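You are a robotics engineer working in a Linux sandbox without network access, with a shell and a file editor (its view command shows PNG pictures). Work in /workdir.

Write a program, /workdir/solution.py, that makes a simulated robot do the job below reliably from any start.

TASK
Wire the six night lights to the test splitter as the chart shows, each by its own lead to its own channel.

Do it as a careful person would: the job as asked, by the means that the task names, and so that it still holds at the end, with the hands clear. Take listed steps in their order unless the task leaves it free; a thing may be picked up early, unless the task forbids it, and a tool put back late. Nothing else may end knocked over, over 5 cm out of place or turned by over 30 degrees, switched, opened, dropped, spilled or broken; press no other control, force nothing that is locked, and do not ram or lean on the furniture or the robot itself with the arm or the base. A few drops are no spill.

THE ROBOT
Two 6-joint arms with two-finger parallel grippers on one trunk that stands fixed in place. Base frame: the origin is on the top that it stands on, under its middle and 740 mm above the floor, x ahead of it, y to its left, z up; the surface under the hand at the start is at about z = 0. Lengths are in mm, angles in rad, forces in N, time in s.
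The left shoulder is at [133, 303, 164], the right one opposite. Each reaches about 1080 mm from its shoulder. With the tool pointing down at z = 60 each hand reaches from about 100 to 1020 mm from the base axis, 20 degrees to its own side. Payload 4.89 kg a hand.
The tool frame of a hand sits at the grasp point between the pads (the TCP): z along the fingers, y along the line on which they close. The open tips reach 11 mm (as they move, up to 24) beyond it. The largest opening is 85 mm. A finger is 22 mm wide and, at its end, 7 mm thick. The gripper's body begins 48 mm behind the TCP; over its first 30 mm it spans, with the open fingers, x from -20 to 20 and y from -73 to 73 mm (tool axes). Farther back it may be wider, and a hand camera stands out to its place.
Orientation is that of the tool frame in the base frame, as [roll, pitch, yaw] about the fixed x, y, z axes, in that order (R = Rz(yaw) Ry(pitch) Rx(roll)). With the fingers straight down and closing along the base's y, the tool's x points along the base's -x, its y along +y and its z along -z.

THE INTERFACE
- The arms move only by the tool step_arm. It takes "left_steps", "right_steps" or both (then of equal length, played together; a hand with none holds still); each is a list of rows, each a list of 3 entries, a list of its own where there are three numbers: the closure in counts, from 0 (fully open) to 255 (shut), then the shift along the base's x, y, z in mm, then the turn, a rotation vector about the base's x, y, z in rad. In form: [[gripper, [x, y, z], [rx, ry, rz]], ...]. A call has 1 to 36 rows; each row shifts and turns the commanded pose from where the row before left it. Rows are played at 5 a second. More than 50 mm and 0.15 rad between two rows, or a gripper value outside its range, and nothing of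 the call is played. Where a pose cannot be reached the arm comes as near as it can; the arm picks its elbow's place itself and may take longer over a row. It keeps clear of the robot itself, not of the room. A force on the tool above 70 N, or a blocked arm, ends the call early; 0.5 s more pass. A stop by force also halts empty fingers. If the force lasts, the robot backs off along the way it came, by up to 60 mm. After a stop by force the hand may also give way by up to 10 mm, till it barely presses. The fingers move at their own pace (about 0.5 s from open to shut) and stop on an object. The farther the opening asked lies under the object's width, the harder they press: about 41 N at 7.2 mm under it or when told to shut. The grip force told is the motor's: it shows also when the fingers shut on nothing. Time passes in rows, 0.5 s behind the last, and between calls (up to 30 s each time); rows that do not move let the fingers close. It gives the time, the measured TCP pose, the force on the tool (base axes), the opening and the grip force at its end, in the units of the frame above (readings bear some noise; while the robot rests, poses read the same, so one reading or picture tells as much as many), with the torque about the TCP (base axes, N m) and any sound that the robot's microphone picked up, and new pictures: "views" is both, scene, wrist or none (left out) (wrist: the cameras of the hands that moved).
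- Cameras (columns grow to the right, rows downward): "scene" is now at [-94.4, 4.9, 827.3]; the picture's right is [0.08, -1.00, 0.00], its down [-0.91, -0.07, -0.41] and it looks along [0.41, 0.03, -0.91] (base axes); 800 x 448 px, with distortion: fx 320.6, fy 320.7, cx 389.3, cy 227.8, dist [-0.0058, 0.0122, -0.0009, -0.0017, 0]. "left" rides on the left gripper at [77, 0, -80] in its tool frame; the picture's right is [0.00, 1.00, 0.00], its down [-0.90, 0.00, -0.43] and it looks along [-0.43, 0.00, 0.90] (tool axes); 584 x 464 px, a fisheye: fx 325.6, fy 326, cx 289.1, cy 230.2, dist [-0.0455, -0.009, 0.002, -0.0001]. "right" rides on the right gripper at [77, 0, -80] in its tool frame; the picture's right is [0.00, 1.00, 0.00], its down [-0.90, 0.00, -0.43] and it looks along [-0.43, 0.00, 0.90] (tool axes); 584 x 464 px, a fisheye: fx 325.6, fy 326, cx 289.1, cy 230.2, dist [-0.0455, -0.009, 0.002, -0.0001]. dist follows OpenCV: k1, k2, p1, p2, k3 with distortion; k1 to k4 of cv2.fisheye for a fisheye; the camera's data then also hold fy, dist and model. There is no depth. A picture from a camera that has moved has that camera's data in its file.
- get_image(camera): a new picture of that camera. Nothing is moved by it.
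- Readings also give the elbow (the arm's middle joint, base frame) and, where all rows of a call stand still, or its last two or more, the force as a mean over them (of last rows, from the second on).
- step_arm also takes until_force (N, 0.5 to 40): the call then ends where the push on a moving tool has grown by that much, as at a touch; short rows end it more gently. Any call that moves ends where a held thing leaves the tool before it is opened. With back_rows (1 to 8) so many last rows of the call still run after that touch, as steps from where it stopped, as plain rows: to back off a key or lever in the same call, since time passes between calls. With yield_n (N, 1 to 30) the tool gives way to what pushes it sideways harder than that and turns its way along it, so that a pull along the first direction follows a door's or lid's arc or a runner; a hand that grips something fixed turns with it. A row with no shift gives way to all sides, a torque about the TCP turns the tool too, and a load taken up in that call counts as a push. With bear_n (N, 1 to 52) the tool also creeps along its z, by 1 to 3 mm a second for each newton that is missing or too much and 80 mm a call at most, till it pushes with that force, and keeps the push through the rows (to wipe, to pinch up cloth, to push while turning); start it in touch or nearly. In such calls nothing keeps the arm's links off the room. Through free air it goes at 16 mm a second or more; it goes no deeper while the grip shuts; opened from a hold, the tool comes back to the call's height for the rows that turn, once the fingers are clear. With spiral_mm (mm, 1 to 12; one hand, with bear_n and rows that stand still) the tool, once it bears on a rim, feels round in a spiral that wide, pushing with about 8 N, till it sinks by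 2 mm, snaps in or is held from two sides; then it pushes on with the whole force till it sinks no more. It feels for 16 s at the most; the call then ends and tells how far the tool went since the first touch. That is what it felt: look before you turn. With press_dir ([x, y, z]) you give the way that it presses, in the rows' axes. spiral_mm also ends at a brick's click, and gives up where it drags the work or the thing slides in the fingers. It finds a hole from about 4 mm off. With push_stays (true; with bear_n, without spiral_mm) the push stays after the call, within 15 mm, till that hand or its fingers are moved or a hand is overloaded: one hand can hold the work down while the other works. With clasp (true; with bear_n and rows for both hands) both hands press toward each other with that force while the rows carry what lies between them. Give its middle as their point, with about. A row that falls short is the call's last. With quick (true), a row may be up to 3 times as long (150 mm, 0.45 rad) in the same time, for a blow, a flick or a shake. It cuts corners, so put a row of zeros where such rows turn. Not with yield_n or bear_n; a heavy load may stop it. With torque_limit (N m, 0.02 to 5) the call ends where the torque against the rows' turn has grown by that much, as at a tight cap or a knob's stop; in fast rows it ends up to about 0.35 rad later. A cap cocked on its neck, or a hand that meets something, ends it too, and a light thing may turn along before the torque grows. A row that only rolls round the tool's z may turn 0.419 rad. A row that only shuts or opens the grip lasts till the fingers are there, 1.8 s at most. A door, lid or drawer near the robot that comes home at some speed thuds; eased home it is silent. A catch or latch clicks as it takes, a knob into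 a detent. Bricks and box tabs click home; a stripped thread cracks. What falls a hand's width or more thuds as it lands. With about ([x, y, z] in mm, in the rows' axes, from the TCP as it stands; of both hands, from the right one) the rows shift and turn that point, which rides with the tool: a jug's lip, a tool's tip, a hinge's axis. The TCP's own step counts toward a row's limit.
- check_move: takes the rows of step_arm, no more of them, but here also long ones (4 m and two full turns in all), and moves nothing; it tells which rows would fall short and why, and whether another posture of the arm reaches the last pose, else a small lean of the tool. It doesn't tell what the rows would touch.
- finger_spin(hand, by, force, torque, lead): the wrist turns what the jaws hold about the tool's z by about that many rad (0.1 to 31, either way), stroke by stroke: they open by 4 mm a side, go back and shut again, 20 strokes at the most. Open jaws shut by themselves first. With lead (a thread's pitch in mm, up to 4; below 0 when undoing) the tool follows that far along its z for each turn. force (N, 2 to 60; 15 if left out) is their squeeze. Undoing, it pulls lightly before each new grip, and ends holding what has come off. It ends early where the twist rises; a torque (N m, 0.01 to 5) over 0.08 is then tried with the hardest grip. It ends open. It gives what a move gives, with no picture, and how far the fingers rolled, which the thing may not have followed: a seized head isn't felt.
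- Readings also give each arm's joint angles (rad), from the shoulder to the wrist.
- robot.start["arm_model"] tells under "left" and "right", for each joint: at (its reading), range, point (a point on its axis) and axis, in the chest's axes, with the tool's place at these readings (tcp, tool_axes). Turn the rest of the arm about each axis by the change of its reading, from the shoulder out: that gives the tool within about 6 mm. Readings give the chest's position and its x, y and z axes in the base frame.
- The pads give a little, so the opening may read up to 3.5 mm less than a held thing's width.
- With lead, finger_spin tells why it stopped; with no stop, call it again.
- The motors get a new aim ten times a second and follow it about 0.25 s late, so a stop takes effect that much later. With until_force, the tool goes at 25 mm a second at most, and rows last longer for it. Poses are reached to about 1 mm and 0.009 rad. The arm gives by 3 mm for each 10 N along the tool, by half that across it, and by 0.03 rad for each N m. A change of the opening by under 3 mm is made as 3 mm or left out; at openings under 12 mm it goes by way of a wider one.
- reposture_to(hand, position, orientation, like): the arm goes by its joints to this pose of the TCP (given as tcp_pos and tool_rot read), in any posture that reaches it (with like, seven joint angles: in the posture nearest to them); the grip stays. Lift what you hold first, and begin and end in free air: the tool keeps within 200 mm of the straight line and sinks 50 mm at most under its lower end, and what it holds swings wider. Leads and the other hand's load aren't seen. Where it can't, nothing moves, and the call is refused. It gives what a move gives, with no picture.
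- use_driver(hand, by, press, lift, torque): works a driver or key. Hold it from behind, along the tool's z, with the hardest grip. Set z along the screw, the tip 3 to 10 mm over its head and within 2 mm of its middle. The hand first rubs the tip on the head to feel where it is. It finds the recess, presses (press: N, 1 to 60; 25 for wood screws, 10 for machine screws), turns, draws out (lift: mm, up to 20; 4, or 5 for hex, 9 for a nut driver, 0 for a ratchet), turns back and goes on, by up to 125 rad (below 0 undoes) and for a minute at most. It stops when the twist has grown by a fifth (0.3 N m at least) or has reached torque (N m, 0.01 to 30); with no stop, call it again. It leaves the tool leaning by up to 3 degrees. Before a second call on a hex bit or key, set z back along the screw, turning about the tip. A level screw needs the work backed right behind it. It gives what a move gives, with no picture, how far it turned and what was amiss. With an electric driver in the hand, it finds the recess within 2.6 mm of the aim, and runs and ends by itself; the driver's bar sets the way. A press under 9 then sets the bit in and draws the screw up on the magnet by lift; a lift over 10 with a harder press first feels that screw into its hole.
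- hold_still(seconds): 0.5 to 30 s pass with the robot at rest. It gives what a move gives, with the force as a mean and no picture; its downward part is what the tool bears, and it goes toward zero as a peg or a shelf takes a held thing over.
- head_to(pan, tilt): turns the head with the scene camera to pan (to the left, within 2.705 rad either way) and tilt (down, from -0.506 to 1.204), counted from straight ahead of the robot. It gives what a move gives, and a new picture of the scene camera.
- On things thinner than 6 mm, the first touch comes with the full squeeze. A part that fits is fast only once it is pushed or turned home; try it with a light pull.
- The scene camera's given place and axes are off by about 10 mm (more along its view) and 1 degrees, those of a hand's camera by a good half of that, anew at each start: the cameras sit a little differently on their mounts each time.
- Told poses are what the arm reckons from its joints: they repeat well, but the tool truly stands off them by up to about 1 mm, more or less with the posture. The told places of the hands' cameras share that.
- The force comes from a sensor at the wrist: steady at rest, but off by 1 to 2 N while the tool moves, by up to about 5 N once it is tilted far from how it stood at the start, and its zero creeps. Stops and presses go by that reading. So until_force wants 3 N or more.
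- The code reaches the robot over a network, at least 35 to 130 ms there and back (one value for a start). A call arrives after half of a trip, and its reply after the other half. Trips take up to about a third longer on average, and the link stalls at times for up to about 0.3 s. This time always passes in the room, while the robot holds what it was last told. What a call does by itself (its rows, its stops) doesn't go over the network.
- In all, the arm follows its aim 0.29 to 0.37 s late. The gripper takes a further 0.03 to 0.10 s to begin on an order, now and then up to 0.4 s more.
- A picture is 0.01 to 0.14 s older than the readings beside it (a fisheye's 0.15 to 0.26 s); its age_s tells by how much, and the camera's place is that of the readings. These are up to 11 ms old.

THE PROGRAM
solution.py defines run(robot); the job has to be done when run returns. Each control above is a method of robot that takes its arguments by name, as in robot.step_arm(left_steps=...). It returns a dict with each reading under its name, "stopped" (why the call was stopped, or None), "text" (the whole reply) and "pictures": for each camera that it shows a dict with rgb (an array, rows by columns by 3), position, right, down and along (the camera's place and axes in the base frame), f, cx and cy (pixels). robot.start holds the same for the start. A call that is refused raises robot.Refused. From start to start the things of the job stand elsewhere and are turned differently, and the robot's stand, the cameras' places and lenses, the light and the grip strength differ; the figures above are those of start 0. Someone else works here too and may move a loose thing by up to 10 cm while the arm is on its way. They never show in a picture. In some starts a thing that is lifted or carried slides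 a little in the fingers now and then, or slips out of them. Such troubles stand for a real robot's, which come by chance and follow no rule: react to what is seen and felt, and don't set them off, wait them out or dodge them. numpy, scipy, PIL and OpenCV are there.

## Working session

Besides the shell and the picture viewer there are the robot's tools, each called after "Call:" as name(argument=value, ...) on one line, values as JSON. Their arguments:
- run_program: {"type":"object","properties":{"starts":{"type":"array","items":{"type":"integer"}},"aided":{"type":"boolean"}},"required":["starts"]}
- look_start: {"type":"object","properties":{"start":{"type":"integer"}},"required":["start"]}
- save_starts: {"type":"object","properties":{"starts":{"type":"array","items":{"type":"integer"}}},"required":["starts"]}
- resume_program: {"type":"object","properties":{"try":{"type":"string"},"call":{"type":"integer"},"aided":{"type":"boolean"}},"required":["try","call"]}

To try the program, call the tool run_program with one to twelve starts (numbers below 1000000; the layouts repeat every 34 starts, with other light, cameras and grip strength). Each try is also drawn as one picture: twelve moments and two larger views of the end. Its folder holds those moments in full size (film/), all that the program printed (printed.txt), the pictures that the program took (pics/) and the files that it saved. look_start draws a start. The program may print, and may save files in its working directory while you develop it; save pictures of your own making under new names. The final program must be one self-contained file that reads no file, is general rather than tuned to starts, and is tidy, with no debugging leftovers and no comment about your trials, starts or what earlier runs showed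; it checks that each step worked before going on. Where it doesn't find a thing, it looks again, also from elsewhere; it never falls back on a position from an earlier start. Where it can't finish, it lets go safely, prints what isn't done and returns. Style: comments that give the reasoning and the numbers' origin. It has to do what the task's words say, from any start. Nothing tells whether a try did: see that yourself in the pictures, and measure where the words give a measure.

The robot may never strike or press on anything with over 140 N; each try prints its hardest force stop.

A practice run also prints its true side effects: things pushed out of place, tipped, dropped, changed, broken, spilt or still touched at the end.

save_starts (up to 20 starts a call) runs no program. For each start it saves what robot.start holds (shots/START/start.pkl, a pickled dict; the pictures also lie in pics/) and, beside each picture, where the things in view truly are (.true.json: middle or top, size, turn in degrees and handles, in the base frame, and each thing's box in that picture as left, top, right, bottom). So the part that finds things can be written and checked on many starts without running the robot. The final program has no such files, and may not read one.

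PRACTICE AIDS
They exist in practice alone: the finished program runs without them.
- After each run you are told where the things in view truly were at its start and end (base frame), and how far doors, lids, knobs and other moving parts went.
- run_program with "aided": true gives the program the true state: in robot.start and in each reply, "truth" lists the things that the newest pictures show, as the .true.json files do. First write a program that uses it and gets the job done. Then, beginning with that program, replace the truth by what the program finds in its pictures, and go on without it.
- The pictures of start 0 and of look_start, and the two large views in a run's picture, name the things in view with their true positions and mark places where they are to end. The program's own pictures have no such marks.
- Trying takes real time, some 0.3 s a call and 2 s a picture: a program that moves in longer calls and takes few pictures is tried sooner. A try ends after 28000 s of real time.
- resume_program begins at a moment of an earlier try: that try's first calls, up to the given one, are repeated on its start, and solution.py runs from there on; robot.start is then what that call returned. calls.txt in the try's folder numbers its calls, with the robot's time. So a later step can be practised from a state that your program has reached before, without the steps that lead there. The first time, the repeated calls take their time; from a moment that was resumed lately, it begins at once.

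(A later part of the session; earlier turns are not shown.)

```bash
cd /workdir; ls; ls src tools runs; wc -l src/*.py; cat src/a_head.py
```

```text
old
pics
runs
shots
solution.py
src
start0
tools
v
runs:
003_start0
004_start0
005_start0
006_start0
007_start0
008_start13
008_start16
008_start2
008_start26
008_start5
008_start7
009_start0
010_start0
010_start13
010_start2
010_start26
010_start5
010_start7
011_start0
011_start13
011_start5
012_start13
013_start0
013_start11
013_start13
013_start16
013_start2
013_start25
013_start26
013_start30
013_start5
013_start7
014_start1
014_start12
014_start13
014_start14
014_start17
014_start23
014_start25
014_start3
014_start30
014_start32
014_start4
014_start9
015_start4
016_start14
016_start3
016_start35
016_start38
016_start41
016_start43
016_start47
016_start51
016_start57
016_start59
016_start64
016_start66

src:
a_head.py
b_rail.py
c_mount.py
d_sockets.py
e_chart.py
f_mat.py
m_arm.py
n_holds.py
o_bench.py
p_job.py
z_dev.py

tools:
ba.py
build.sh
cam.py
exp_tip.py
head.py
last.py
lib.py
mat.py
mock.py
mont.py
ov.py
relay.py
show.py
slip.py
sum.py
t_bench.py
t_filled.py
t_under.py
tab.py
why.py
  134 src/a_head.py
   29 src/b_rail.py
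   57 src/c_mount.py
   63 src/d_sockets.py
   44 src/e_chart.py
  181 src/f_mat.py
  191 src/m_arm.py
  130 src/n_holds.py
  211 src/o_bench.py
  370 src/p_job.py
   97 src/z_dev.py
 1507 total
"""Wire six night lights to the test splitter as the chart shows.

The head camera finds the rail with the splitter and reads the chart.  Then, lead by lead, a hand
takes one plug, lifts the lead clear of the heap, lays it out again so that the other plug lands
in the open, and pushes the held plug in till it snaps.  The other plug follows.  Where no plug
can go straight to its socket, the lead is first moved by a plug or by its cord.  At the end all
twelve sockets are looked at once more.

Lengths are in mm, forces in N and angles in rad, in the base frame unless said otherwise.
The sizes of the rail, the plugs and the fingers were measured in hand-camera pictures.
"""
import collections
import functools
import itertools

import cv2
import numpy as np
from scipy import ndimage
from scipy.optimize import least_squares, linear_sum_assignment
from scipy.spatial.transform import Rotation

# The rail, in its own frame: u runs to the left from the splitter's middle and d from the
# sockets' common front face toward the robot.
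PORT_U = 31.0 * (2.5 - np.arange(6))             # channels 1 to 6
LIGHT_U = np.array([338.0, 245.0, 152.0, -152.0, -245.0, -338.0])
SOCKET_U, SOCKET_Z = np.concatenate([PORT_U, LIGHT_U]), 33.0
RAIL_HALF, RAIL_TOP = 382.0, 57.0                # the splitter is the rail's highest block
FIGURE_D, FIGURE_TOP = -36.0, 130.0              # the lights' flat figures stand behind the face

# A plug, along its axis from the middle of its body.
BODY_HALF, TIP_END, SLEEVE_END = 13.5, 22.5, -23.5
PLUG_WIDTH = {"flat": 17.0, "round": 12.0}
PLUG_HEIGHT = {"flat": 11.0, "round": 12.0}
SLEEVE_WIDTH, CORD_RADIUS, CORD_LENGTH = 8.0, 2.0, 385.0

# The fingers.  Nearly shut, their tips reach farthest beyond the TCP.
FINGER_HALF, FINGER_THICK, FINGER_REACH, FULL_OPENING = 11.0, 7.0, 23.7, 85.0
EMPTY, MORE_THAN_CORD = 1.2, 5.0                 # they read under 1 mm on nothing, 3 on a cord, 6 on a sleeve

UP = np.array([0.0, 0.0, 1.0])


def heading(yaw):
    return np.array([np.cos(yaw), np.sin(yaw), 0.0])


def beside(yaw):
    return np.array([-np.sin(yaw), np.cos(yaw), 0.0])


def wrap(angle):
    return (angle + np.pi) % (2 * np.pi) - np.pi


def norm(vectors):
    return np.linalg.norm(vectors, axis=-1)


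def sample(image, pixels):
    """Bilinear values of a float image at an array of (column, row) pairs."""
    pixels = np.asarray(pixels, np.float32)
    flat = pixels.reshape(-1, 2)
    grid = np.resize(flat, (len(flat) // 1024 + 1, 1024, 2))     # remap wants sides under 32767
    values = cv2.remap(image, grid[..., 0], grid[..., 1], cv2.INTER_LINEAR)
    return values.reshape(-1, *image.shape[2:])[:len(flat)].reshape(pixels.shape[:-1] + image.shape[2:])


class View:
    """A picture with its camera; mount is the correction (shift, turn) in the camera's axes."""

    def __init__(self, picture, mount=np.zeros(6)):
        self.picture = picture
        self.rgb = np.asarray(picture["rgb"], np.float32)
        told = np.column_stack([picture[key] for key in ("right", "down", "along")])
        self.position = np.asarray(picture["position"], float) + told @ mount[:3]
        self.axes = told @ Rotation.from_rotvec(mount[3:]).as_matrix()
        self.focus = np.array([picture["f"], picture.get("fy", picture["f"])])
        self.centre = np.array([picture["cx"], picture["cy"]])
        self.dist = np.asarray(picture.get("dist", np.zeros(5)), float)
        self.fisheye = picture.get("model") == "fisheye"

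    def project(self, points):
        x, y, z = np.moveaxis((np.asarray(points, float) - self.position) @ self.axes, -1, 0)
        k = self.dist
        if self.fisheye:
            radius = np.maximum(np.hypot(x, y), 1e-9)
            angle = np.minimum(np.arctan2(radius, z), 1.5)       # the lens formula folds back beyond
            square = angle * angle
            scale = angle * (1 + square * (k[0] + square * (k[1] + square * (k[2] + square * k[3])))) / radius
            x, y = x * scale, y * scale
        else:
            x, y = x / np.maximum(z, 1.0), y / np.maximum(z, 1.0)
            square = x * x + y * y
            scale = 1 + square * (k[0] + square * (k[1] + square * k[4]))
            x, y = (x * scale + 2 * k[2] * x * y + k[3] * (square + 2 * x * x),
                    y * scale + 2 * k[3] * x * y + k[2] * (square + 2 * y * y))
        return np.stack([x, y], -1) * self.focus + self.centre

    def colours(self, points):
        return sample(self.rgb, self.project(points))

    def slide_to_height(self, points, z):
        """Where the lines of sight through these points reach the height z."""
        rays = np.asarray(points, float) - self.position
        return self.position + rays * ((z - self.position[2]) / rays[..., 2:])


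class Rail:
    """The rail's place: the middle of the splitter's front foot, and the way into the sockets."""

    def __init__(self, x, y, yaw):
        self.origin, self.yaw, self.sightings = np.array([x, y, 0.0]), yaw, {}

    def point(self, u, d, z):
        u, d, z = (np.asarray(value, float)[..., None] for value in (u, d, z))
        return self.origin + u * beside(self.yaw) - d * heading(self.yaw) + z * UP

    def local(self, points):
        offset = np.asarray(points, float) - self.origin
        return offset @ beside(self.yaw), -offset @ heading(self.yaw)

    def moved(self, u, d, turn=0.0):
        return Rail(*self.point(u, d, 0)[:2], self.yaw + turn)

    def settle(self, sightings):
        """Fit the rail to all sockets seen so far; new ones come as {socket: (place, its likely error)}."""
        self.sightings.update(sightings)
        places, errors = map(np.array, zip(*self.sightings.values()))
        along = SOCKET_U[list(self.sightings)]
        *self.origin[:2], self.yaw = least_squares(
            lambda trial: ((Rail(*trial).point(along, 0, SOCKET_Z) - places) / errors[:, None]).ravel(),
            [*self.origin[:2], self.yaw], loss="soft_l1").x
```

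```bash
cd /workdir; cat src/f_mat.py
```

```text
MAT_U, MAT_D = np.arange(-450.0, 530.0), np.arange(0.0, 440.0)    # all that a lead can be pushed to
PLUG_Z = 6.0              # the axis of a plug that lies on the table
# What a lead adds to the mat's log(red / green) and log(blue / green); shadows change neither.
TINTS = {"red": (0.75, -0.12), "yellow": (0.22, -0.8), "green": (-0.45, -0.45), "blue": (-0.27, 0.35)}


def ramp(values, low, high):
    return np.clip((values - low) / (high - low), 0, 1)


def cells(rail, points):
    """Points as (column, row) of the unrolled mat."""
    u, d = rail.local(points)
    return np.stack([u - MAT_U[0], d - MAT_D[0]], -1)


def paint(canvas, corners):
    """Fill the convex hull of some (column, row) points, to a sixteenth of a pixel."""
    hull = cv2.convexHull(np.round(np.asarray(corners) * 16).astype(np.int32))
    return cv2.fillConvexPoly(canvas, hull, 1, cv2.LINE_8, 4)


def prism(centre, yaw, back, front, width, height, rounded):
    """The corners of a level box or cylinder that runs from back to front along yaw."""
    angles = np.arange(12) * np.pi / 6
    ring = np.stack([np.cos(angles), np.sin(angles)], 1) if rounded else np.array([[1, 1], [1, -1], [-1, -1], [-1, 1]])
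    ring = ring[:, :1] * beside(yaw) * width / 2 + ring[:, 1:] * UP * height / 2
    return centre + np.concatenate([ring + back * heading(yaw), ring + front * heading(yaw)])


def plug_parts(kind, centre, yaw):
    """Body, sleeve with the cord's first 5 mm, and metal tip."""
    rounded = kind == "round"
    return (prism(centre, yaw, -BODY_HALF, BODY_HALF, PLUG_WIDTH[kind], PLUG_HEIGHT[kind], rounded),
            np.concatenate([prism(centre, yaw, -BODY_HALF, -BODY_HALF, SLEEVE_WIDTH, SLEEVE_WIDTH, True),
                            prism(centre, yaw, SLEEVE_END - 5, SLEEVE_END, 4, 4, True)]),
            prism(centre, yaw, BODY_HALF, TIP_END, *((5.5, 5.5) if rounded else (13, 5)), rounded))


class Plug:
    """score tells how well its outline fits; flatness, how much better as a flat plug than as a round one."""

    def __init__(self, kind, centre, yaw, score=1.0):
        self.kind, self.centre, self.yaw, self.score, self.flatness = kind, centre, yaw, score, 0.0


class Mat:
    """The table before the rail as one hand picture shows it, unrolled at 1 mm a pixel.

    shares[colour] tells how much of each pixel is that lead.  What the picture doesn't show is
    taken from an earlier mat, if one is given.
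    """

    def __init__(self, view, rail, finger_tips, earlier=None):
        self.view, self.rail = view, rail
        points = rail.point(MAT_U[None], MAT_D[:, None], PLUG_Z)
        pixels = view.project(points)
        tips = view.project(finger_tips)
        between = np.abs(pixels[..., 0] - tips[:, 0].mean()) < 0.36 * np.ptp(tips[:, 0])
        self.seen = ((pixels > 2).all(-1) & (pixels[..., 0] < view.rgb.shape[1] - 3)
                     & (norm(pixels - view.centre) < 0.94 * view.focus[0])       # the fisheye's bright circle
                     & (pixels[..., 1] < tips[:, 1].min() - 5 + 90 * between)
                     & (norm(points - view.position) < 1.9 * view.position[2])   # steeper than 32 degrees
                     & (MAT_D[:, None] > 5))
        planes = log_colour(sample(view.rgb, pixels))
        coarse, known = planes[::4, ::4], self.seen[::4, ::4, None].astype(np.float32)
        filler = ndimage.gaussian_filter(coarse * known, (6, 6, 0)) / (ndimage.gaussian_filter(known, (6, 6, 0)) + 1e-9)
        # Over 52 mm, three plugs' widths, the median is the bare mat with its shadows.
        bare = cv2.resize(ndimage.median_filter(np.where(known, coarse, filler), (13, 13, 1)), self.seen.shape[::-1])
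        light, tint = (planes - bare)[..., 0], (planes - bare)[..., 1:]
        strength = norm(tint)
        self.shares = {}
        for colour, typical in TINTS.items():
            along = tint @ typical / norm(typical)
            self.shares[colour] = ramp(along / norm(typical), 0.2, 0.6) * ramp(along / (strength + 1e-6), 0.8, 0.9)
        # Black and white are greys: a little warmer than the bluish mat, and darker or lighter.
        grey = 1 - ramp(cv2.dilate(strength, np.ones((3, 3))), 0.24, 0.34)
        warmth = np.clip(cv2.GaussianBlur(tint[..., 0] - tint[..., 1], (0, 0), 1.0), -0.2, 0.15)
        self.shares["black"] = grey * ramp(2 * warmth - light, 0.35, 0.7) * ramp(-light, 0.1, 0.2)
        headroom = np.clip((np.log(261) - bare[..., 0]) / 0.4, 0.4, 1)           # white clips on a bright mat
        self.shares["white"] = grey * ramp((2 * warmth + light) / headroom, 0.17, 0.37) * ramp(light, -0.08, 0.02)
        for colour, share in self.shares.items():
            self.shares[colour] = np.where(self.seen, share, earlier.shares[colour] if earlier else 0).astype(np.float32)
        self.known = self.seen | (earlier.known if earlier else False)
        # Anything under 3 mm wide or 70 square mm is a halo, a speck or a shadow's edge, not a cord.
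        clutter = cv2.morphologyEx(np.max(list(self.shares.values()), axis=0), cv2.MORPH_OPEN,
                                   cv2.getStructuringElement(cv2.MORPH_CROSS, (3, 3)))
        parts, _ = ndimage.label(clutter > 0.3, np.ones((3, 3)))
        self.clutter = clutter * (np.bincount(parts.ravel())[parts] > 70)

    def outline(self, corners):
        """The cells in which these points of the room show."""
        return cells(self.rail, self.view.slide_to_height(corners, PLUG_Z))

    def match(self, colour, kind, centre, yaw, reach):
        """The best fit of a plug's outline at this yaw, within reach of centre: score, place."""
        size = 36
        corner = np.floor(cells(self.rail, centre)) - size
        body, sleeve, tip = (cv2.resize(paint(np.zeros((6 * size,) * 2, np.float32), (self.outline(part) - corner) * 3 + 1),
                                        (2 * size,) * 2, interpolation=cv2.INTER_AREA)
                             for part in plug_parts(kind, centre, yaw))
        shape = np.maximum(body, sleeve)
        near = cv2.dilate(np.maximum(shape, tip), cv2.getStructuringElement(cv2.MORPH_ELLIPSE, (9, 9)))
        weights = np.where(shape > 0, 2 * shape - 1, -near)
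        if colour not in TINTS:                   # the tip's metal may look black or white
            weights *= 1 - 0.9 * tip * (1 - shape)
        patch = cv2.warpAffine(self.shares[colour], np.column_stack([np.eye(2), reach - corner]),
                               (2 * (size + reach),) * 2)
        gain = cv2.matchTemplate(patch, weights, cv2.TM_CCORR)
        # What the outline holds, less what lies around it and less half of what it lacks.
        score = (gain + 0.5 * cv2.matchTemplate(patch - 1, shape, cv2.TM_CCORR)) / shape.sum()
        row, column = np.array(ndimage.center_of_mass(np.maximum(score - score.max() + 0.03, 0))) - reach
        return score.max(), centre + column * beside(self.rail.yaw) - row * heading(self.rail.yaw)

    def plugs(self, colour):
        """All that looks like a plug of this colour, the best first."""
        thick = cv2.GaussianBlur(self.shares[colour], (0, 0), 5.0)
        found = []
        while len(found) < 5 and thick.max() > 0.45:              # a cord alone reaches about 0.33
            row, column = np.unravel_index(thick.argmax(), thick.shape)
            centre = self.rail.point(MAT_U[column], MAT_D[row], PLUG_Z)
            fits = []
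            for kind in PLUG_WIDTH:
                score, place, yaw = max(((*self.match(colour, kind, centre, yaw, 10), yaw)
                                         for yaw in np.radians(np.arange(0, 360, 12))), key=lambda fit: fit[0])
                turns = yaw + np.radians(np.arange(-10, 11, 2))
                scores = np.array([self.match(colour, kind, place, turn, 3)[0] for turn in turns])
                yaw = np.average(turns, weights=np.maximum(scores - scores.max() + 0.02, 0))
                score, place = self.match(colour, kind, place, yaw, 3)
                fits.append(Plug(kind, place, wrap(yaw), score))
            found.append(max(fits, key=lambda plug: plug.score))
            found[-1].flatness = fits[0].score - fits[1].score
            cv2.circle(thick, (int(column), int(row)), 7, 0, -1)
            thick *= 1 - paint(np.zeros_like(thick), self.outline(
                prism(found[-1].centre, found[-1].yaw, SLEEVE_END, TIP_END, PLUG_WIDTH[found[-1].kind] + 4, 12, False)))
        return sorted(found, key=lambda plug: -plug.score)

    def strands(self, colour):
        """Points about 8 mm apart on the bare stretches of a cord, each with the cord's yaw there."""
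        share = self.shares[colour]
        parts, _ = ndimage.label(cv2.GaussianBlur(share, (0, 0), 1.0) > 0.35)
        rows, mixed, columns = (ndimage.gaussian_filter(share, 2.0, order=order) for order in ((2, 0), (1, 1), (0, 2)))
        # A 4 mm ridge curves by -0.12 across and not at all along; a plug is flat on top.
        spread = np.hypot(columns - rows, 2 * mixed)
        ridge = np.where((np.bincount(parts.ravel())[parts] > 150) & (parts > 0)
                         & (cv2.GaussianBlur(share, (0, 0), 5.0) < 0.4), spread - rows - columns, 0) / 2
        found = []
        while ridge.max() > 0.07 and len(found) < 60:
            row, column = np.unravel_index(ridge.argmax(), ridge.shape)
            cv2.circle(ridge, (int(column), int(row)), 8, 0, -1)
            slope = np.arctan2(2 * mixed[row, column], columns[row, column] - rows[row, column]) / 2
            found.append((self.view.slide_to_height(self.rail.point(MAT_U[column], MAT_D[row], PLUG_Z), CORD_RADIUS),
                          self.rail.yaw + np.pi / 2 + slope))
        return found

    def distance(self, colours):
        """Each cell's distance from these leads."""
        leads = np.minimum(sum(self.shares[colour] for colour in colours), self.clutter)
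        return cv2.distanceTransform((leads < 0.5).astype(np.uint8), cv2.DIST_L2, 3)

    def room(self, colour):
        """Each cell's distance from the other leads; unseen ones count as half good."""
        room = self.distance(set(self.shares) - {colour})
        return np.where(self.known, room, np.minimum(room, 25))

    def filled(self, colour, socket):
        """Whether this colour shows where the sleeve of a plug in this socket would.

        The bodies stand so close that a black one is hard to tell from the shade between them.
        """
        points = self.rail.point(SOCKET_U[socket] + np.arange(-5, 6), np.arange(30, 44)[:, None], SOCKET_Z)
        return sample(self.shares[colour], self.outline(points)).max(1).mean() > 0.6

    def in_the_way(self, point, yaw, width, opening):
        """The area of lead under two fingers that come down beside a thing, and close on it."""
        along, across = np.mgrid[-FINGER_HALF - 1:FINGER_HALF + 1.1, width / 2 + 2.5:opening / 2 + FINGER_THICK + 1.1]
        return sum(np.sum(sample(self.clutter, cells(self.rail, point + along[..., None] * heading(yaw)
                                                     + side * across[..., None] * beside(yaw))) > 0.5)
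                   for side in (1, -1))
```

```bash
cd /workdir; cat src/m_arm.py src/n_holds.py
```

```text
ROW_SHIFT, ROW_TURN, MAX_ROWS = 48.0, 0.14, 36   # just under what one call of step_arm takes
SETTLE_ROWS = 2           # a hand picture is 0.2 s old, and the arm 0.3 s late
# From the arm model: the wrist is 242 mm behind the TCP and runs 134 mm beside the plane of two
# links that reach 817 mm together, and 100 mm beyond their end.
WRIST_BACK, WRIST_OFFSET, LINKS, WRIST_BEYOND, SHOULDER_Z = 242.0, 134.0, 817.0, 100.0, 164.0
WRIST_TURN = np.radians(173)                     # either way; the last joint ends at 175 degrees
GIVE = 0.45               # mm that hand and plug give way, at most, for each newton of a level push
# From check_move: the least radius about its own base at which the wrist clears the shoulder, by
# the TCP's height, and the place of the trunk's post.
INNER_REACH = ((25, 100, 300, 400), (260, 215, 200, 150))
KEEP_OFF_BASE, TRUNK = 290.0, np.array([-90.0, 0.0, 0.0])
PARK_RADIUS, PARK_Z = 450.0, 380.0               # the fingers then pass over the 300 mm high charts
PARK_AZIMUTH = {"left": np.radians(140), "right": np.radians(-30)}   # on the right, a wall may be near


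class Setback(Exception):
    """A step didn't go as planned."""


def tool_axes(yaw, tilt):
    """Fingers down and the camera behind a plug that points along yaw; tilt leans the hand back."""
    return Rotation.from_euler("yz", [np.pi - tilt, yaw])


def pose(point, yaw, tilt=0.0):
    return np.array([*point, yaw, tilt])


def at_height(target, z):
    return pose([*target[:2], z], *target[3:])


class Arm:
    def __init__(self, robot, hand):
        self.robot, self.hand = robot, hand
        self.base = np.array([*robot.start["arm_model"][hand]["point"][0][:2], 0.0])
        self.grip, self.parked, self.heard = 0, False, collections.Counter()
        self.mount, self.mount_fit, self.finger_pictures = np.zeros(6), 0.0, [robot.start["pictures"][hand]]
        self.read(robot.start)

    def read(self, reply):
        self.reply = reply
        self.point = np.array(reply[self.hand + "_tcp_pos"], float)
        self.axes = Rotation.from_euler("xyz", reply[self.hand + "_tool_rot"])
        self.force = np.array(reply[self.hand + "_ft_force"], float)
        self.width = reply[self.hand + "_width"]
        self.heard.update({sound: str(reply.get("heard")).count(sound) for sound in ("snap", "pop")})

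    def view(self):
        """The last picture.  Those with open fingers also serve to find the camera's seat."""
        picture = self.reply["pictures"][self.hand]
        if self.mount_fit < 0.85 and self.width > FULL_OPENING - 1:
            self.finger_pictures.append(picture)
            self.mount, self.mount_fit = find_mount(self.finger_pictures, self.point, self.axes)
        return View(picture, self.mount)

    def finger_tips(self):
        return self.point + self.axes.apply([[FINGER_HALF, side * FULL_OPENING / 2, 11] for side in (1, -1)])

    def swing(self, point):
        """The azimuth of the arm's links when the tool is at this point."""
        x, y = point[:2] - self.base[:2]
        return np.arctan2(y, x) + np.sign(self.base[1]) * np.arcsin(min(WRIST_OFFSET / np.hypot(x, y), 1))

    def unwind(self, target):
        """The same pose, with the nearest yaw that lies within the wrist's turn."""
        swing = self.swing(target)
        return pose(target[:3], swing + np.clip(wrap(target[3] - swing), -WRIST_TURN, WRIST_TURN), target[4])

    def pose(self):
        ahead = self.axes.apply([-1, 0, 0])
        return self.unwind(pose(self.point, np.arctan2(ahead[1], ahead[0]), np.arcsin(ahead[2])))

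    def shifted(self, shift):
        return self.pose() + [*shift, 0, 0]

    def may_reach(self, target, margin=0.0):
        """A quick guess from the arm's build, which also holds while it is parked."""
        wrist = target[:3] + WRIST_BACK * (np.cos(target[4]) * UP - np.sin(target[4]) * heading(target[3]))
        radius = norm(wrist[:2] - self.base[:2])
        stretch = np.hypot(np.sqrt(max(radius ** 2 - WRIST_OFFSET ** 2, 0)) - WRIST_BEYOND, wrist[2] - SHOULDER_Z)
        other_base = min(norm(point[:2] - self.base[:2] * [1, -1]) for point in (wrist, target))
        return (radius > np.interp(target[2], *INNER_REACH) + margin and stretch < LINKS - 5 - margin
                and other_base > 120 + 2 * margin and norm(target[:2] - TRUNK[:2]) > 140 + margin)

    def within_reach(self, target):
        """The target, drawn toward the middle of the arm's range as far as is needed."""
        outward = (target[:3] - self.base) * [1, 1, 0]
        middle = pose(self.base + outward * PARK_RADIUS / norm(outward) + target[2] * UP, *target[3:])
        return next((step for step in np.linspace(target, middle, 40) if self.may_reach(step, 5)), middle)

    def can_reach(self, *targets):
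        """Ask the robot, in rows as short as one call allows."""
        for stride in range(1, 9):
            poses = self.path(targets, stride * ROW_SHIFT, stride * ROW_TURN)
            if len(poses) <= MAX_ROWS:
                break
        try:
            return "fall short" not in self.robot.check_move(**{self.hand + "_steps": self.rows(poses)})["text"]
        except self.robot.Refused:
            return False

    def path(self, targets, step, turn=ROW_TURN):
        """Poses a row apart, on straight lines that bend only to keep off the arm's own base."""
        poses = [self.pose()]
        for target in map(self.unwind, targets):
            line = np.linspace(poses[-1], target, 200)
            outward = line[:, :2] - self.base[:2]
            radius = norm(outward)
            least = np.minimum(KEEP_OFF_BASE, np.linspace(radius[0], radius[-1], 200))
            if norm(outward[-1] - outward[0]) > ROW_SHIFT:
                line[:, :2] = self.base[:2] + outward * np.maximum(least / radius, 1)[:, None]
            change = np.diff(line, axis=0)
            cost = np.maximum(norm(change[:, :3]) / step, norm(change[:, 3:]) / turn) + 1e-9
            cost = np.concatenate([[0], np.cumsum(cost)])
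            marks = np.linspace(0, cost[-1], int(cost[-1]) + 2)[1:]
            poses.extend(np.column_stack([np.interp(marks, cost, column) for column in line.T]))
        return poses[1:]

    def rows(self, poses):
        """Rows from the measured pose.  Every move here ends unloaded, so that is the commanded one too."""
        points = np.array([self.point] + [target[:3] for target in poses])
        axes = [self.axes] + [tool_axes(*target[3:]) for target in poses]
        return [[self.grip, shift.tolist(), (after * before.inv()).as_rotvec().tolist()]
                for shift, before, after in zip(np.diff(points, axis=0), axes, axes[1:])]

    def play(self, rows, look=False, **options):
        try:
            self.read(self.robot.step_arm(**{self.hand + "_steps": rows}, views="wrist" if look else "none", **options))
        except self.robot.Refused as refusal:
            raise Setback(f"a move was refused: {refusal}") from refusal

    def move(self, *targets, step=ROW_SHIFT, look=False, **options):
        """Go through the targets in free air."""
        for way in (targets, targets[-1:]):       # an arm that has given way to a load lands off at first
            poses = self.path(way, step)
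            rows = self.rows(poses + poses[-1:] * SETTLE_ROWS * look)
            for first in range(0, len(rows), MAX_ROWS):
                self.play(rows[first:first + MAX_ROWS], look and first + MAX_ROWS >= len(rows), **options)
                if self.reply["stopped"]:
                    raise Setback(f"the {self.hand} arm was stopped: {self.reply['stopped']}")
            if norm(self.point - targets[-1][:3]) < 6:
                return
        raise Setback(f"the {self.hand} arm fell short of its aim")

    def feel(self, target, force, step, look=False, **options):
        """Go toward the target till the push has grown by force; True if it has."""
        poses = self.path([target], step)
        self.play(self.rows(poses + poses[-1:] * SETTLE_ROWS * look)[:MAX_ROWS], look, until_force=force, **options)
        return bool(self.reply["stopped"])

    def push(self, yaw, slack, force, **options):
        """Push along yaw, through slack mm of free way and on till the force is there."""
        self.feel(self.shifted((slack + GIVE * force + 2) * heading(yaw)), force, 1.5, **options)

    def rise(self, z):
        if self.point[2] < z - 5:
            self.move(self.within_reach(at_height(self.pose(), z)), step=30)

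    def set_opening(self, opening):
        """The opening that the fingers take during the next move."""
        self.grip = int(round(255 * (1 - opening / FULL_OPENING)))

    def work_fingers(self, opening):
        self.set_opening(opening)
        self.play([[self.grip, [0, 0, 0], [0, 0, 0]]] * 2)

    def is_shut(self):
        return self.grip == 255

    def around(self, azimuth):
        """Poses at parking height on a circle about the arm's base, from here to that azimuth."""
        x, y = self.point[:2] - self.base[:2]
        start = np.arctan2(y, x)
        points = [self.base + PARK_RADIUS * heading(angle) + PARK_Z * UP
                  for angle in np.linspace(start, azimuth, int(abs(azimuth - start) / 0.6) + 2)[1:]]
        return [pose(point, self.swing(point)) for point in points]

    def park(self):
        """Out of the other arm's way and the head's view."""
        if not self.parked:
            self.move(self.within_reach(pose([*self.point[:2], PARK_Z], self.pose()[3])),
                      *self.around(PARK_AZIMUTH[self.hand]))
            self.parked = True

    def way_to(self, target):
        """The poses that lead to a target over the table, also from parking."""
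        x, y = target[:2] - self.base[:2]
        return (self.around(np.arctan2(y, x))[:-1] if self.parked else []) + [target]


HOVER_Z, CARRY_Z, ARRIVAL_Z = 110.0, 90.0, 80.0  # the hand's wide parts then clear the figures
SEATED_LENGTH = BODY_HALF - SLEEVE_END           # what stands out of a socket
# Pads 2.5 mm behind a plug's middle stay 5 mm off the face when it is home.  The other places,
# and the narrower gap, are for getting round a cord.
GRIP_SHIFTS, GRIP_GAPS = (-2.5, -6.0, -9.0, -0.5), (4.0, 2.5)
TILTS = np.radians([0, 12, 24, -12, -24])
# A lead that hangs from the hand: how high the TCP must be for the far plug to clear the table by
# 50 mm, and how far behind the TCP the cord comes down.
HANG_Z, HANG_BACK = 480.0, 42.0


def hand_outline(opening):
    """Points on the underside of the fingers, their links, the gripper's body and the camera."""
    half, points = opening / 2, []
    reach = FINGER_REACH if opening < 40 else 11
    for x, y, z in ((11, half + 7, reach), (11, half + 13, reach - 14), (11, half + 18, reach - 37),
                    (19.5, half + 14, reach - 39), (13.5, half + 32, reach - 45), (20, 73, -48), (45, 45, -80)):
        points += [[across * x, side * y, z] for across in (-1, 0, 1) for side in (-1, -0.5, 0.5, 1)]
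    return np.array(points + [[x, y, -62] for x in (55, 100) for y in (-25, 0, 25)])


def is_clear(rail, seated, target, opening):
    """Whether the hand in this pose keeps 3 mm off the rail and all that stands on and by it."""
    points = target[:3] + tool_axes(*target[3:]).apply(hand_outline(opening))
    u, d = rail.local(points)
    heights = [np.where(d < 5, 17, -9),                                        # the rail's board
               np.where(d < 3, np.where(np.abs(u) < 103, RAIL_TOP, 49), -9),   # splitter, lights' bases
               np.where((d < FIGURE_D + 10) & (np.abs(u) > 100), FIGURE_TOP, -9),
               np.where(d < CHART_D + 10, 1.7 * (CHART_D + 20 - d), -9),
               np.where(u < -RAIL_HALF - 10, 70, -9)]                          # someone else's work
    heights += [np.where((np.abs(u - SOCKET_U[socket]) < 12) & (d < SEATED_LENGTH + 5), SOCKET_Z + 6, -9)
                for socket in seated]
    return bool(np.all(points[:, 2] > np.max(heights, axis=0) + 3))


def grip_pose(point, yaw, tilt):
    """The hand about a plug's axis or a cord's at this point.

    The pads' lowest corner is 4 mm under the axis: 2 mm over the table for a plug, on it for a cord.
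    """
    rise = max(point[2] - 4.2, -1) - point[2] + FINGER_REACH * np.cos(tilt) + 9 * abs(np.sin(tilt))
    return pose(point + rise * (UP - np.tan(tilt) * heading(yaw)), yaw, tilt)


def socket_pose(rail, socket, tilt, gap=0.0):
    """The hand on a plug whose body is gap before the socket's face."""
    return grip_pose(rail.point(SOCKET_U[socket], gap + BODY_HALF - GRIP_SHIFTS[0], SOCKET_Z), rail.yaw, tilt)


def serves(arm, rail, socket, tilt=0.0):
    """Whether the arm can push a plug into this socket, let go and rise.  It can't lean over the rail."""
    return tilt >= 0 and arm.may_reach(at_height(socket_pose(rail, socket, tilt, -6), HOVER_Z))


class Spot:
    """A place to close the fingers on a lead that runs along yaw there.

    It is on a plug's body or (plug None) on the cord; kind names the nearer end.  Each finger
    comes down with this gap beside it.
    """

    def __init__(self, kind, plug, point, yaw, gap, cost):
        self.kind, self.plug, self.point, self.yaw, self.cost = kind, plug, point, yaw, cost
        self.width = PLUG_WIDTH[kind] if plug else 2 * CORD_RADIUS
        self.opening = self.width + 2 * gap


class Hold:
    """A way for one arm to take a lead at a spot, and to go on from there.

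    socket is where the plug can go without a change of grip, if anywhere.  The hand goes by the
    poses of lift and then, if it lays the lead along a track, by those of the track, to end.  At
    origin it can always put the lead back.
    """

    def __init__(self, arm, colour, spot, tilt):
        self.arm, self.colour, self.spot, self.tilt, self.socket = arm, colour, spot, tilt, None
        self.lift, self.track, self.end, self.tip = [], None, None, None
        self.cost = spot.cost + 5 * abs(tilt) + 2 * arm.parked
        self.pose = self.origin = grip_pose(spot.point, spot.yaw, tilt)
        # A leaning hand looks from along its fingers, so that the plug stays in the picture's middle.
        way_up = UP - np.tan(tilt) * heading(spot.yaw)
        self.hover = pose(self.pose[:3] + (HOVER_Z - self.pose[2]) * way_up, spot.yaw, tilt)

    def is_like(self, other):
        return (self.arm is other.arm and self.tilt == other.tilt and norm(self.spot.point - other.spot.point) < 20
                and abs(wrap(self.spot.yaw - other.spot.yaw)) < 0.6)

    def is_under_hand(self):
        here = self.arm.pose()
        return norm(here[:3] - self.hover[:3]) < 25 and abs(wrap(here[3] - self.hover[3])) < 0.4

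    def check(self):
        """A plug reads true to 0.5 mm, so a flat one on its edge, 11 mm, doesn't pass for a round one."""
        width = self.arm.width
        if not (abs(width - self.spot.width) < 0.8 if self.spot.plug else EMPTY < width < SLEEVE_WIDTH + 0.6):
            raise Setback(f"the fingers are {width} mm apart, not square on the {self.colour} lead")

    def note_tip(self):
        """Where the held plug's tip is in the tool frame.  Closing has put it midway between the pads."""
        plug, arm = self.spot.plug, self.arm
        self.tip = arm.axes.inv().apply(plug.centre + TIP_END * heading(plug.yaw) - arm.point) * [1, 0, 1]

    def tip_at(self, point, yaw):
        return pose(point - tool_axes(yaw, self.tilt).apply(self.tip), yaw, self.tilt)


class Track:
    """A curve on the table along which a hanging lead is laid, far plug first.

    From the held end it veers within 70 mm, and bends where the cord is bent from lying folded.
    end is the hand's last pose.
    """
    RUN = np.arange(10.0, CORD_LENGTH + 30, 10.0)

    def __init__(self, end, veer, bend):
        self.end, self.cost = end, 0.0
        self.yaws = end[3] + np.pi + veer * ramp(self.RUN, 0, 70) + bend * ramp(self.RUN, 120, 280)
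        steps = np.column_stack([np.cos(self.yaws), np.sin(self.yaws), 0 * self.yaws])
        self.points = end[:3] * [1, 1, 0] - 21 * heading(end[3]) + 10 * np.cumsum(steps, axis=0)

    def poses(self, arm):
        """The hand sinks as fast as it goes on, so the cord hangs straight down onto the curve."""
        points = (self.points + HANG_BACK * heading(self.end[3]) + np.outer(self.RUN + self.end[2] - 22, UP))[:3:-4]
        points = np.vstack([[*points[0, :2], HANG_Z], points])
        # Near its own base the hand leans away from it.
        leans = -0.35 * ramp(-norm(points[:, :2] - arm.base[:2]), -300, -240)
        return [pose(point, self.end[3], lean) for point, lean in zip(points, leans)]
```

```bash
cd /workdir; cat src/o_bench.py
```

```text
KINDS = ("flat", "round")
PLUG_SCORE = 0.55          # plugs score 0.7 to 0.9, crossing cords up to 0.45
TAUT_SPAN = 250.0          # between sockets farther apart, a loop in the cord pulls it tight


class Bench:
    """What is known of the work, and the choices that follow from it.  All costs share one rough scale."""

    def __init__(self, arms, rail, chart):
        self.arms, self.rail, self.chart, self.mat = arms, rail, chart, None
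        self.colours = {socket: colour for colour, sockets in chart.items() for socket in sockets}
        self.feet = np.array([TRUNK] + [arm.base for arm in arms])
        # Sockets with a plug in; those where it was heard to snap; those where nothing has cast doubt on that.
        self.seated, self.snapped, self.fast = set(), set(), set()
        self.plugs = {colour: [] for colour in chart}     # the loose ones
        self.misses = {colour: [] for colour in chart}    # where a hold brought no plug in, or None
        self.landings = {colour: [] for colour in chart}  # where a far plug was meant to land

    def socket(self, colour, kind):
        return self.chart[colour][KINDS.index(kind)]

    def far_socket(self, socket):
        """The socket for the other end of the same lead."""
        return sum(self.chart[self.colours[socket]]) - socket

    def note_plug(self, socket, snapped):
        for known in (self.seated, self.snapped, self.fast) if snapped else (self.seated,):
            known.add(socket)

    def note_empty(self, socket):
        for known in (self.seated, self.snapped, self.fast):
            known.discard(socket)

    def loose(self, colour):
        return [kind for kind in KINDS if self.socket(colour, kind) not in self.seated]

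    def unfinished(self):
        return [colour for colour in self.chart if self.loose(colour)]

    def begun(self):
        return [colour for colour in self.chart if len(self.loose(colour)) == 1]

    def find_plugs(self, colour):
        """The loose plugs of one lead that the mat shows, the flat one first.

        The robot's feet have black and white parts, and a seated plug shows up to 30 mm off its place.
        """
        kinds = self.loose(colour)
        seated = self.rail.point(SOCKET_U[list(self.seated.intersection(self.chart[colour]))], BODY_HALF, PLUG_Z)
        found = [plug for plug in self.mat.plugs(colour) if plug.score > PLUG_SCORE
                 and all(norm(self.feet - plug.centre) > 110) and all(norm(seated - plug.centre) > 40)]
        found = sorted(found[:len(kinds)], key=lambda plug: -plug.flatness)
        if len(found) == len(kinds):              # a flat plug in shade or on its edge would pass for round
            for plug, kind in zip(found, kinds):
                plug.kind = kind
        return found

    def forget(self, colour):
        self.plugs[colour] = []
        self.mat.shares[colour][:] = 0

    def loop(self, colour):
        """About where a lead lies once both ends are in: half an ellipse of the cord's length."""
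        ends = SOCKET_U[list(self.chart[colour])]
        half = max(np.ptp(ends) / 2, 45)          # the stiff cord bends no tighter
        depth = np.sqrt(2 * (CORD_LENGTH / np.pi) ** 2 - half ** 2)
        angles = np.linspace(0, np.pi, 40)
        return self.rail.point(ends.mean() + half * np.cos(angles), SEATED_LENGTH + depth * np.sin(angles), 0)

    def covers(self, line, colours, blur=55):
        """How far a cord along this line gets in the way of the plugs by which these leads are taken next."""
        return sum(np.exp(-(norm(line - plug.centre).min() / blur) ** 2)
                   for colour in colours for plug in self.plugs[colour][:1])

    def next_lead(self):
        """Finish a lead that has one end in, unless its loop would bury a plug: that one comes first.

        Two half-wired leads on one side of the splitter would get hooked into each other.
        """
        todo, begun = self.unfinished(), self.begun()
        sides = {colour: SOCKET_U[self.socket(colour, "round")] > 0 for colour in todo}

        def cost(colour):
            others = [other for other in todo if other != colour]
            stuck = 20 * (len(self.misses[colour]) // 3)
            if colour in begun:
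                return stuck + 2 * self.covers(self.loop(colour), others)
            mates = [other for other in others if sides[other] == sides[colour]]
            outlet = self.rail.point(SOCKET_U[self.socket(colour, "flat")], np.arange(30, 120, 10), 0)
            threat = sum((1 if other in begun else 0.2) * self.covers(self.loop(other), [colour]) for other in others)
            return (stuck + 1.5 - min(threat, 1.2) + 2 * self.covers(outlet, others)
                    + self.covers(self.loop(colour), mates) + 10 * len(set(mates) & set(begun)))

        return min(todo, key=cost)

    def spots(self, colour):
        """Where the fingers might take this lead as it lies.  One with an end in isn't taken by the cord."""
        plugs = self.plugs[colour]
        spots = [Spot(plug.kind, plug, plug.centre + shift * heading(plug.yaw), plug.yaw, gap, 0.4 * rank + 0.45 * tight)
                 for plug in plugs for rank, shift in enumerate(GRIP_SHIFTS) for tight, gap in enumerate(GRIP_GAPS)]
        for point, yaw in [] if colour in self.begun() else self.mat.strands(colour):
            # Best is the cord just behind a plug, facing it.  The grip may kink it, which tips a flat plug over.
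            near = min(plugs, key=lambda plug: norm(plug.centre - point), default=Plug("round", point + 200 * UP, 0))
            cost = 20 + abs(norm(near.centre - point) - 45) / 20 + 4 * (near.kind == "flat")
            spots += [Spot(near.kind, None, point, facing, 5.0, cost + 4 * ((near.centre - point) @ heading(facing) < 0))
                      for facing in (yaw, yaw + np.pi)]
        return spots

    def holds(self, colour):
        """Every way to take this lead that has room for the hand.

        The flat plug goes in first, as the far plug may roll over while it is laid, which does no harm
        to a round one.  As a last resort a seated plug is pulled out and the lead laid again.
        """
        holds = [self.seated_hold(arm, socket, tilt)
                 for socket, arm, tilt in itertools.product(self.seated & set(self.chart[colour]), self.arms, TILTS)
                 if serves(arm, self.rail, socket, tilt)]
        # A fingertip may graze a cord, and tread on one (90 square mm) only when much else has failed.
        allowed = 12 + 15 * len(self.misses[colour] + self.landings[colour][1:])
        for spot in self.spots(colour):
            covered = self.mat.in_the_way(spot.point, spot.yaw, spot.width, spot.opening)
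            round_first = spot.kind == "round" and colour not in self.begun()
            for arm, tilt in itertools.product(self.arms, TILTS) if covered <= allowed else ():
                hold = Hold(arm, colour, spot, tilt)
                if spot.plug and serves(arm, self.rail, self.socket(colour, spot.kind), tilt):
                    hold.socket = self.socket(colour, spot.kind)
                if (arm.may_reach(hold.pose) and arm.may_reach(hold.hover)
                        and is_clear(self.rail, self.seated, hold.pose, spot.opening)
                        and is_clear(self.rail, self.seated, hold.hover, FULL_OPENING)):
                    hold.cost += 0.1 * covered + (10 + 3 * round_first if hold.socket is None else 12 * round_first)
                    holds.append(hold)
        for hold in holds:
            repeats = sum(miss is not None and norm(miss - hold.spot.point) < 25 for miss in self.misses[colour])
            hold.cost += 2.5 * repeats ** 2
        return holds

    def seated_hold(self, arm, socket, tilt=0.0, by_sleeve=False):
        """The hold on a plug that stands in its socket, with an opening that the next plug leaves room for."""
        kind, yaw = KINDS[socket >= len(PORT_U)], self.rail.yaw
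        at = functools.partial(self.rail.point, SOCKET_U[socket])
        if by_sleeve:                             # the pads begin 4 mm behind the body, and open wider than it
            spot = Spot(kind, None, at(2 * BODY_HALF + 4 + FINGER_HALF, SOCKET_Z), yaw, 9.0, 0)
        else:
            spot = Spot(kind, Plug(kind, at(BODY_HALF, SOCKET_Z), yaw), at(BODY_HALF - GRIP_SHIFTS[0], SOCKET_Z),
                        yaw, min(GRIP_GAPS), 14)
        hold = Hold(arm, self.colours[socket], spot, tilt)
        hold.socket, hold.origin = socket, grip_pose(at(100, PLUG_Z), yaw, tilt)
        return hold

    def pull_limit(self, colour):
        """A free lead drags with under 2 N.  One that stays hooked is pulled harder each time."""
        return min(6 + 3 * len(self.misses[colour]), 18)

    def place_cost(self, room, colour, points, yaw, socket):
        """How bad it is if a plug comes to lie at one of these points; also the arms that can then put it in."""
        u, d = self.rail.local(points)
        takers = [arm for arm in self.arms if serves(arm, self.rail, socket)
                  and any(arm.may_reach(grip_pose(points.mean(0), yaw, tilt), 25) for tilt in TILTS[:3:2])]
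        bases = min(norm(points - arm.base).min() for arm in self.arms)
        if not takers or np.abs(u).max() > RAIL_HALF - 15 or d.min() < 95 or d.max() > MAT_D[-1] - 30 or bases < 150:
            return np.inf, takers
        loops = sum(np.exp(-(norm(self.loop(other) - points.mean(0)).min() / 40) ** 2)
                    for other in self.unfinished() if other != colour)
        # Close to a base, whether a plug can be taken hangs on which way it happens to point.
        cramped = 1 - max(ramp(norm(points - arm.base).min(), 200, 290) for arm in takers) * ramp(bases, 120, 230)
        # The fingers need 25 mm about the plug's axis, and the landing is good to 12 mm sideways.
        crowded = 1 - ramp(sample(room, cells(self.rail, points)).min(), 10, 45)
        return 10 * crowded + 5 * cramped + 1.5 * loops, takers

    def tracks(self, arm, colour, end, socket):
        """The tracks by which this arm can come to its end pose, the best first; the far plug is for socket."""
        room, apart, tracks = self.mat.room(colour), self.mat.distance(set(self.begun()) - {colour}), []
        others = [other for other in self.unfinished() if other != colour]
        across = SOCKET_U[socket] - self.rail.local(end[:3])[0]
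        for veer, bend in itertools.product(np.radians(np.arange(-60, 61, 15)), np.radians(np.arange(-120, 121, 20))):
            track = Track(end, veer, bend)
            landing, yaw = track.points[-5::2], track.yaws[-1]    # it lands up to 40 mm short
            cost, takers = self.place_cost(room, colour, landing, yaw, socket)
            if (abs(veer + bend) > 2.4 or cost == np.inf or not all(map(arm.may_reach, track.poses(arm)))
                    or min(norm(track.points - other.base).min() for other in self.arms) < 115):
                continue
            # The wrist will turn the far plug to the rail one way or the other.  The wrong way round
            # for the side of its socket leaves a loop in the cord.
            looped = np.mean([(taker.unwind(pose(landing[1], yaw + error))[3] < yaw + error - np.pi) == (across > 0)
                              for taker in takers for error in (-0.5, 0.5)])
            places = cells(self.rail, track.points)
            track.cost = (cost + looped * (12 if abs(across) > TAUT_SPAN else 2)
                          + 2 * np.mean(sample(room, places[-13:-5]) < 25)        # a kinked cord lands shorter still
                          + 8 * (1 - ramp(sample(apart, places[14:]).min(), 5, 40))   # half-wired leads mustn't cross
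                          + sum(6 * np.exp(-(norm(landing[-1] - tried) / 80) ** 2) for tried in self.landings[colour])
                          + 1.5 * self.covers(track.points, others, 25) + 0.6 * abs(veer) + 0.2 * abs(bend)
                          + norm(landing[1] - self.rail.point(SOCKET_U[socket], 0, 0)) / 110)
            tracks.append(track)
        return sorted(tracks, key=lambda track: track.cost)

    def free_places(self, hold):
        """Poses in which the hand may set its end of the lead down, the best first."""
        room, ahead, places = self.mat.room(hold.colour), heading(self.rail.yaw), []
        socket = self.socket(hold.colour, hold.spot.kind)
        far = self.far_socket(socket)
        for u, d in itertools.product(range(-300, 301, 25), range(120, 260, 25)):
            point = self.rail.point(u, d, PLUG_Z if hold.spot.plug else CORD_RADIUS)
            target = grip_pose(point, self.rail.yaw, hold.tilt)
            points = point + np.outer([-10, 10] if hold.spot.plug else [0, 25, 50], ahead)
            cost = self.place_cost(room, hold.colour, points, self.rail.yaw, socket)[0] + d / 100
            taut = far in self.seated and np.hypot(u - SOCKET_U[far], d - SEATED_LENGTH) > TAUT_SPAN
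            if cost < np.inf and not taut and all(hold.arm.may_reach(at_height(target, z), 5) for z in (target[2], CARRY_Z)):
                places.append((cost + abs(u - SOCKET_U[socket]) / 300, target))
        return [target for _, target in sorted(places, key=lambda place: place[0])]
```

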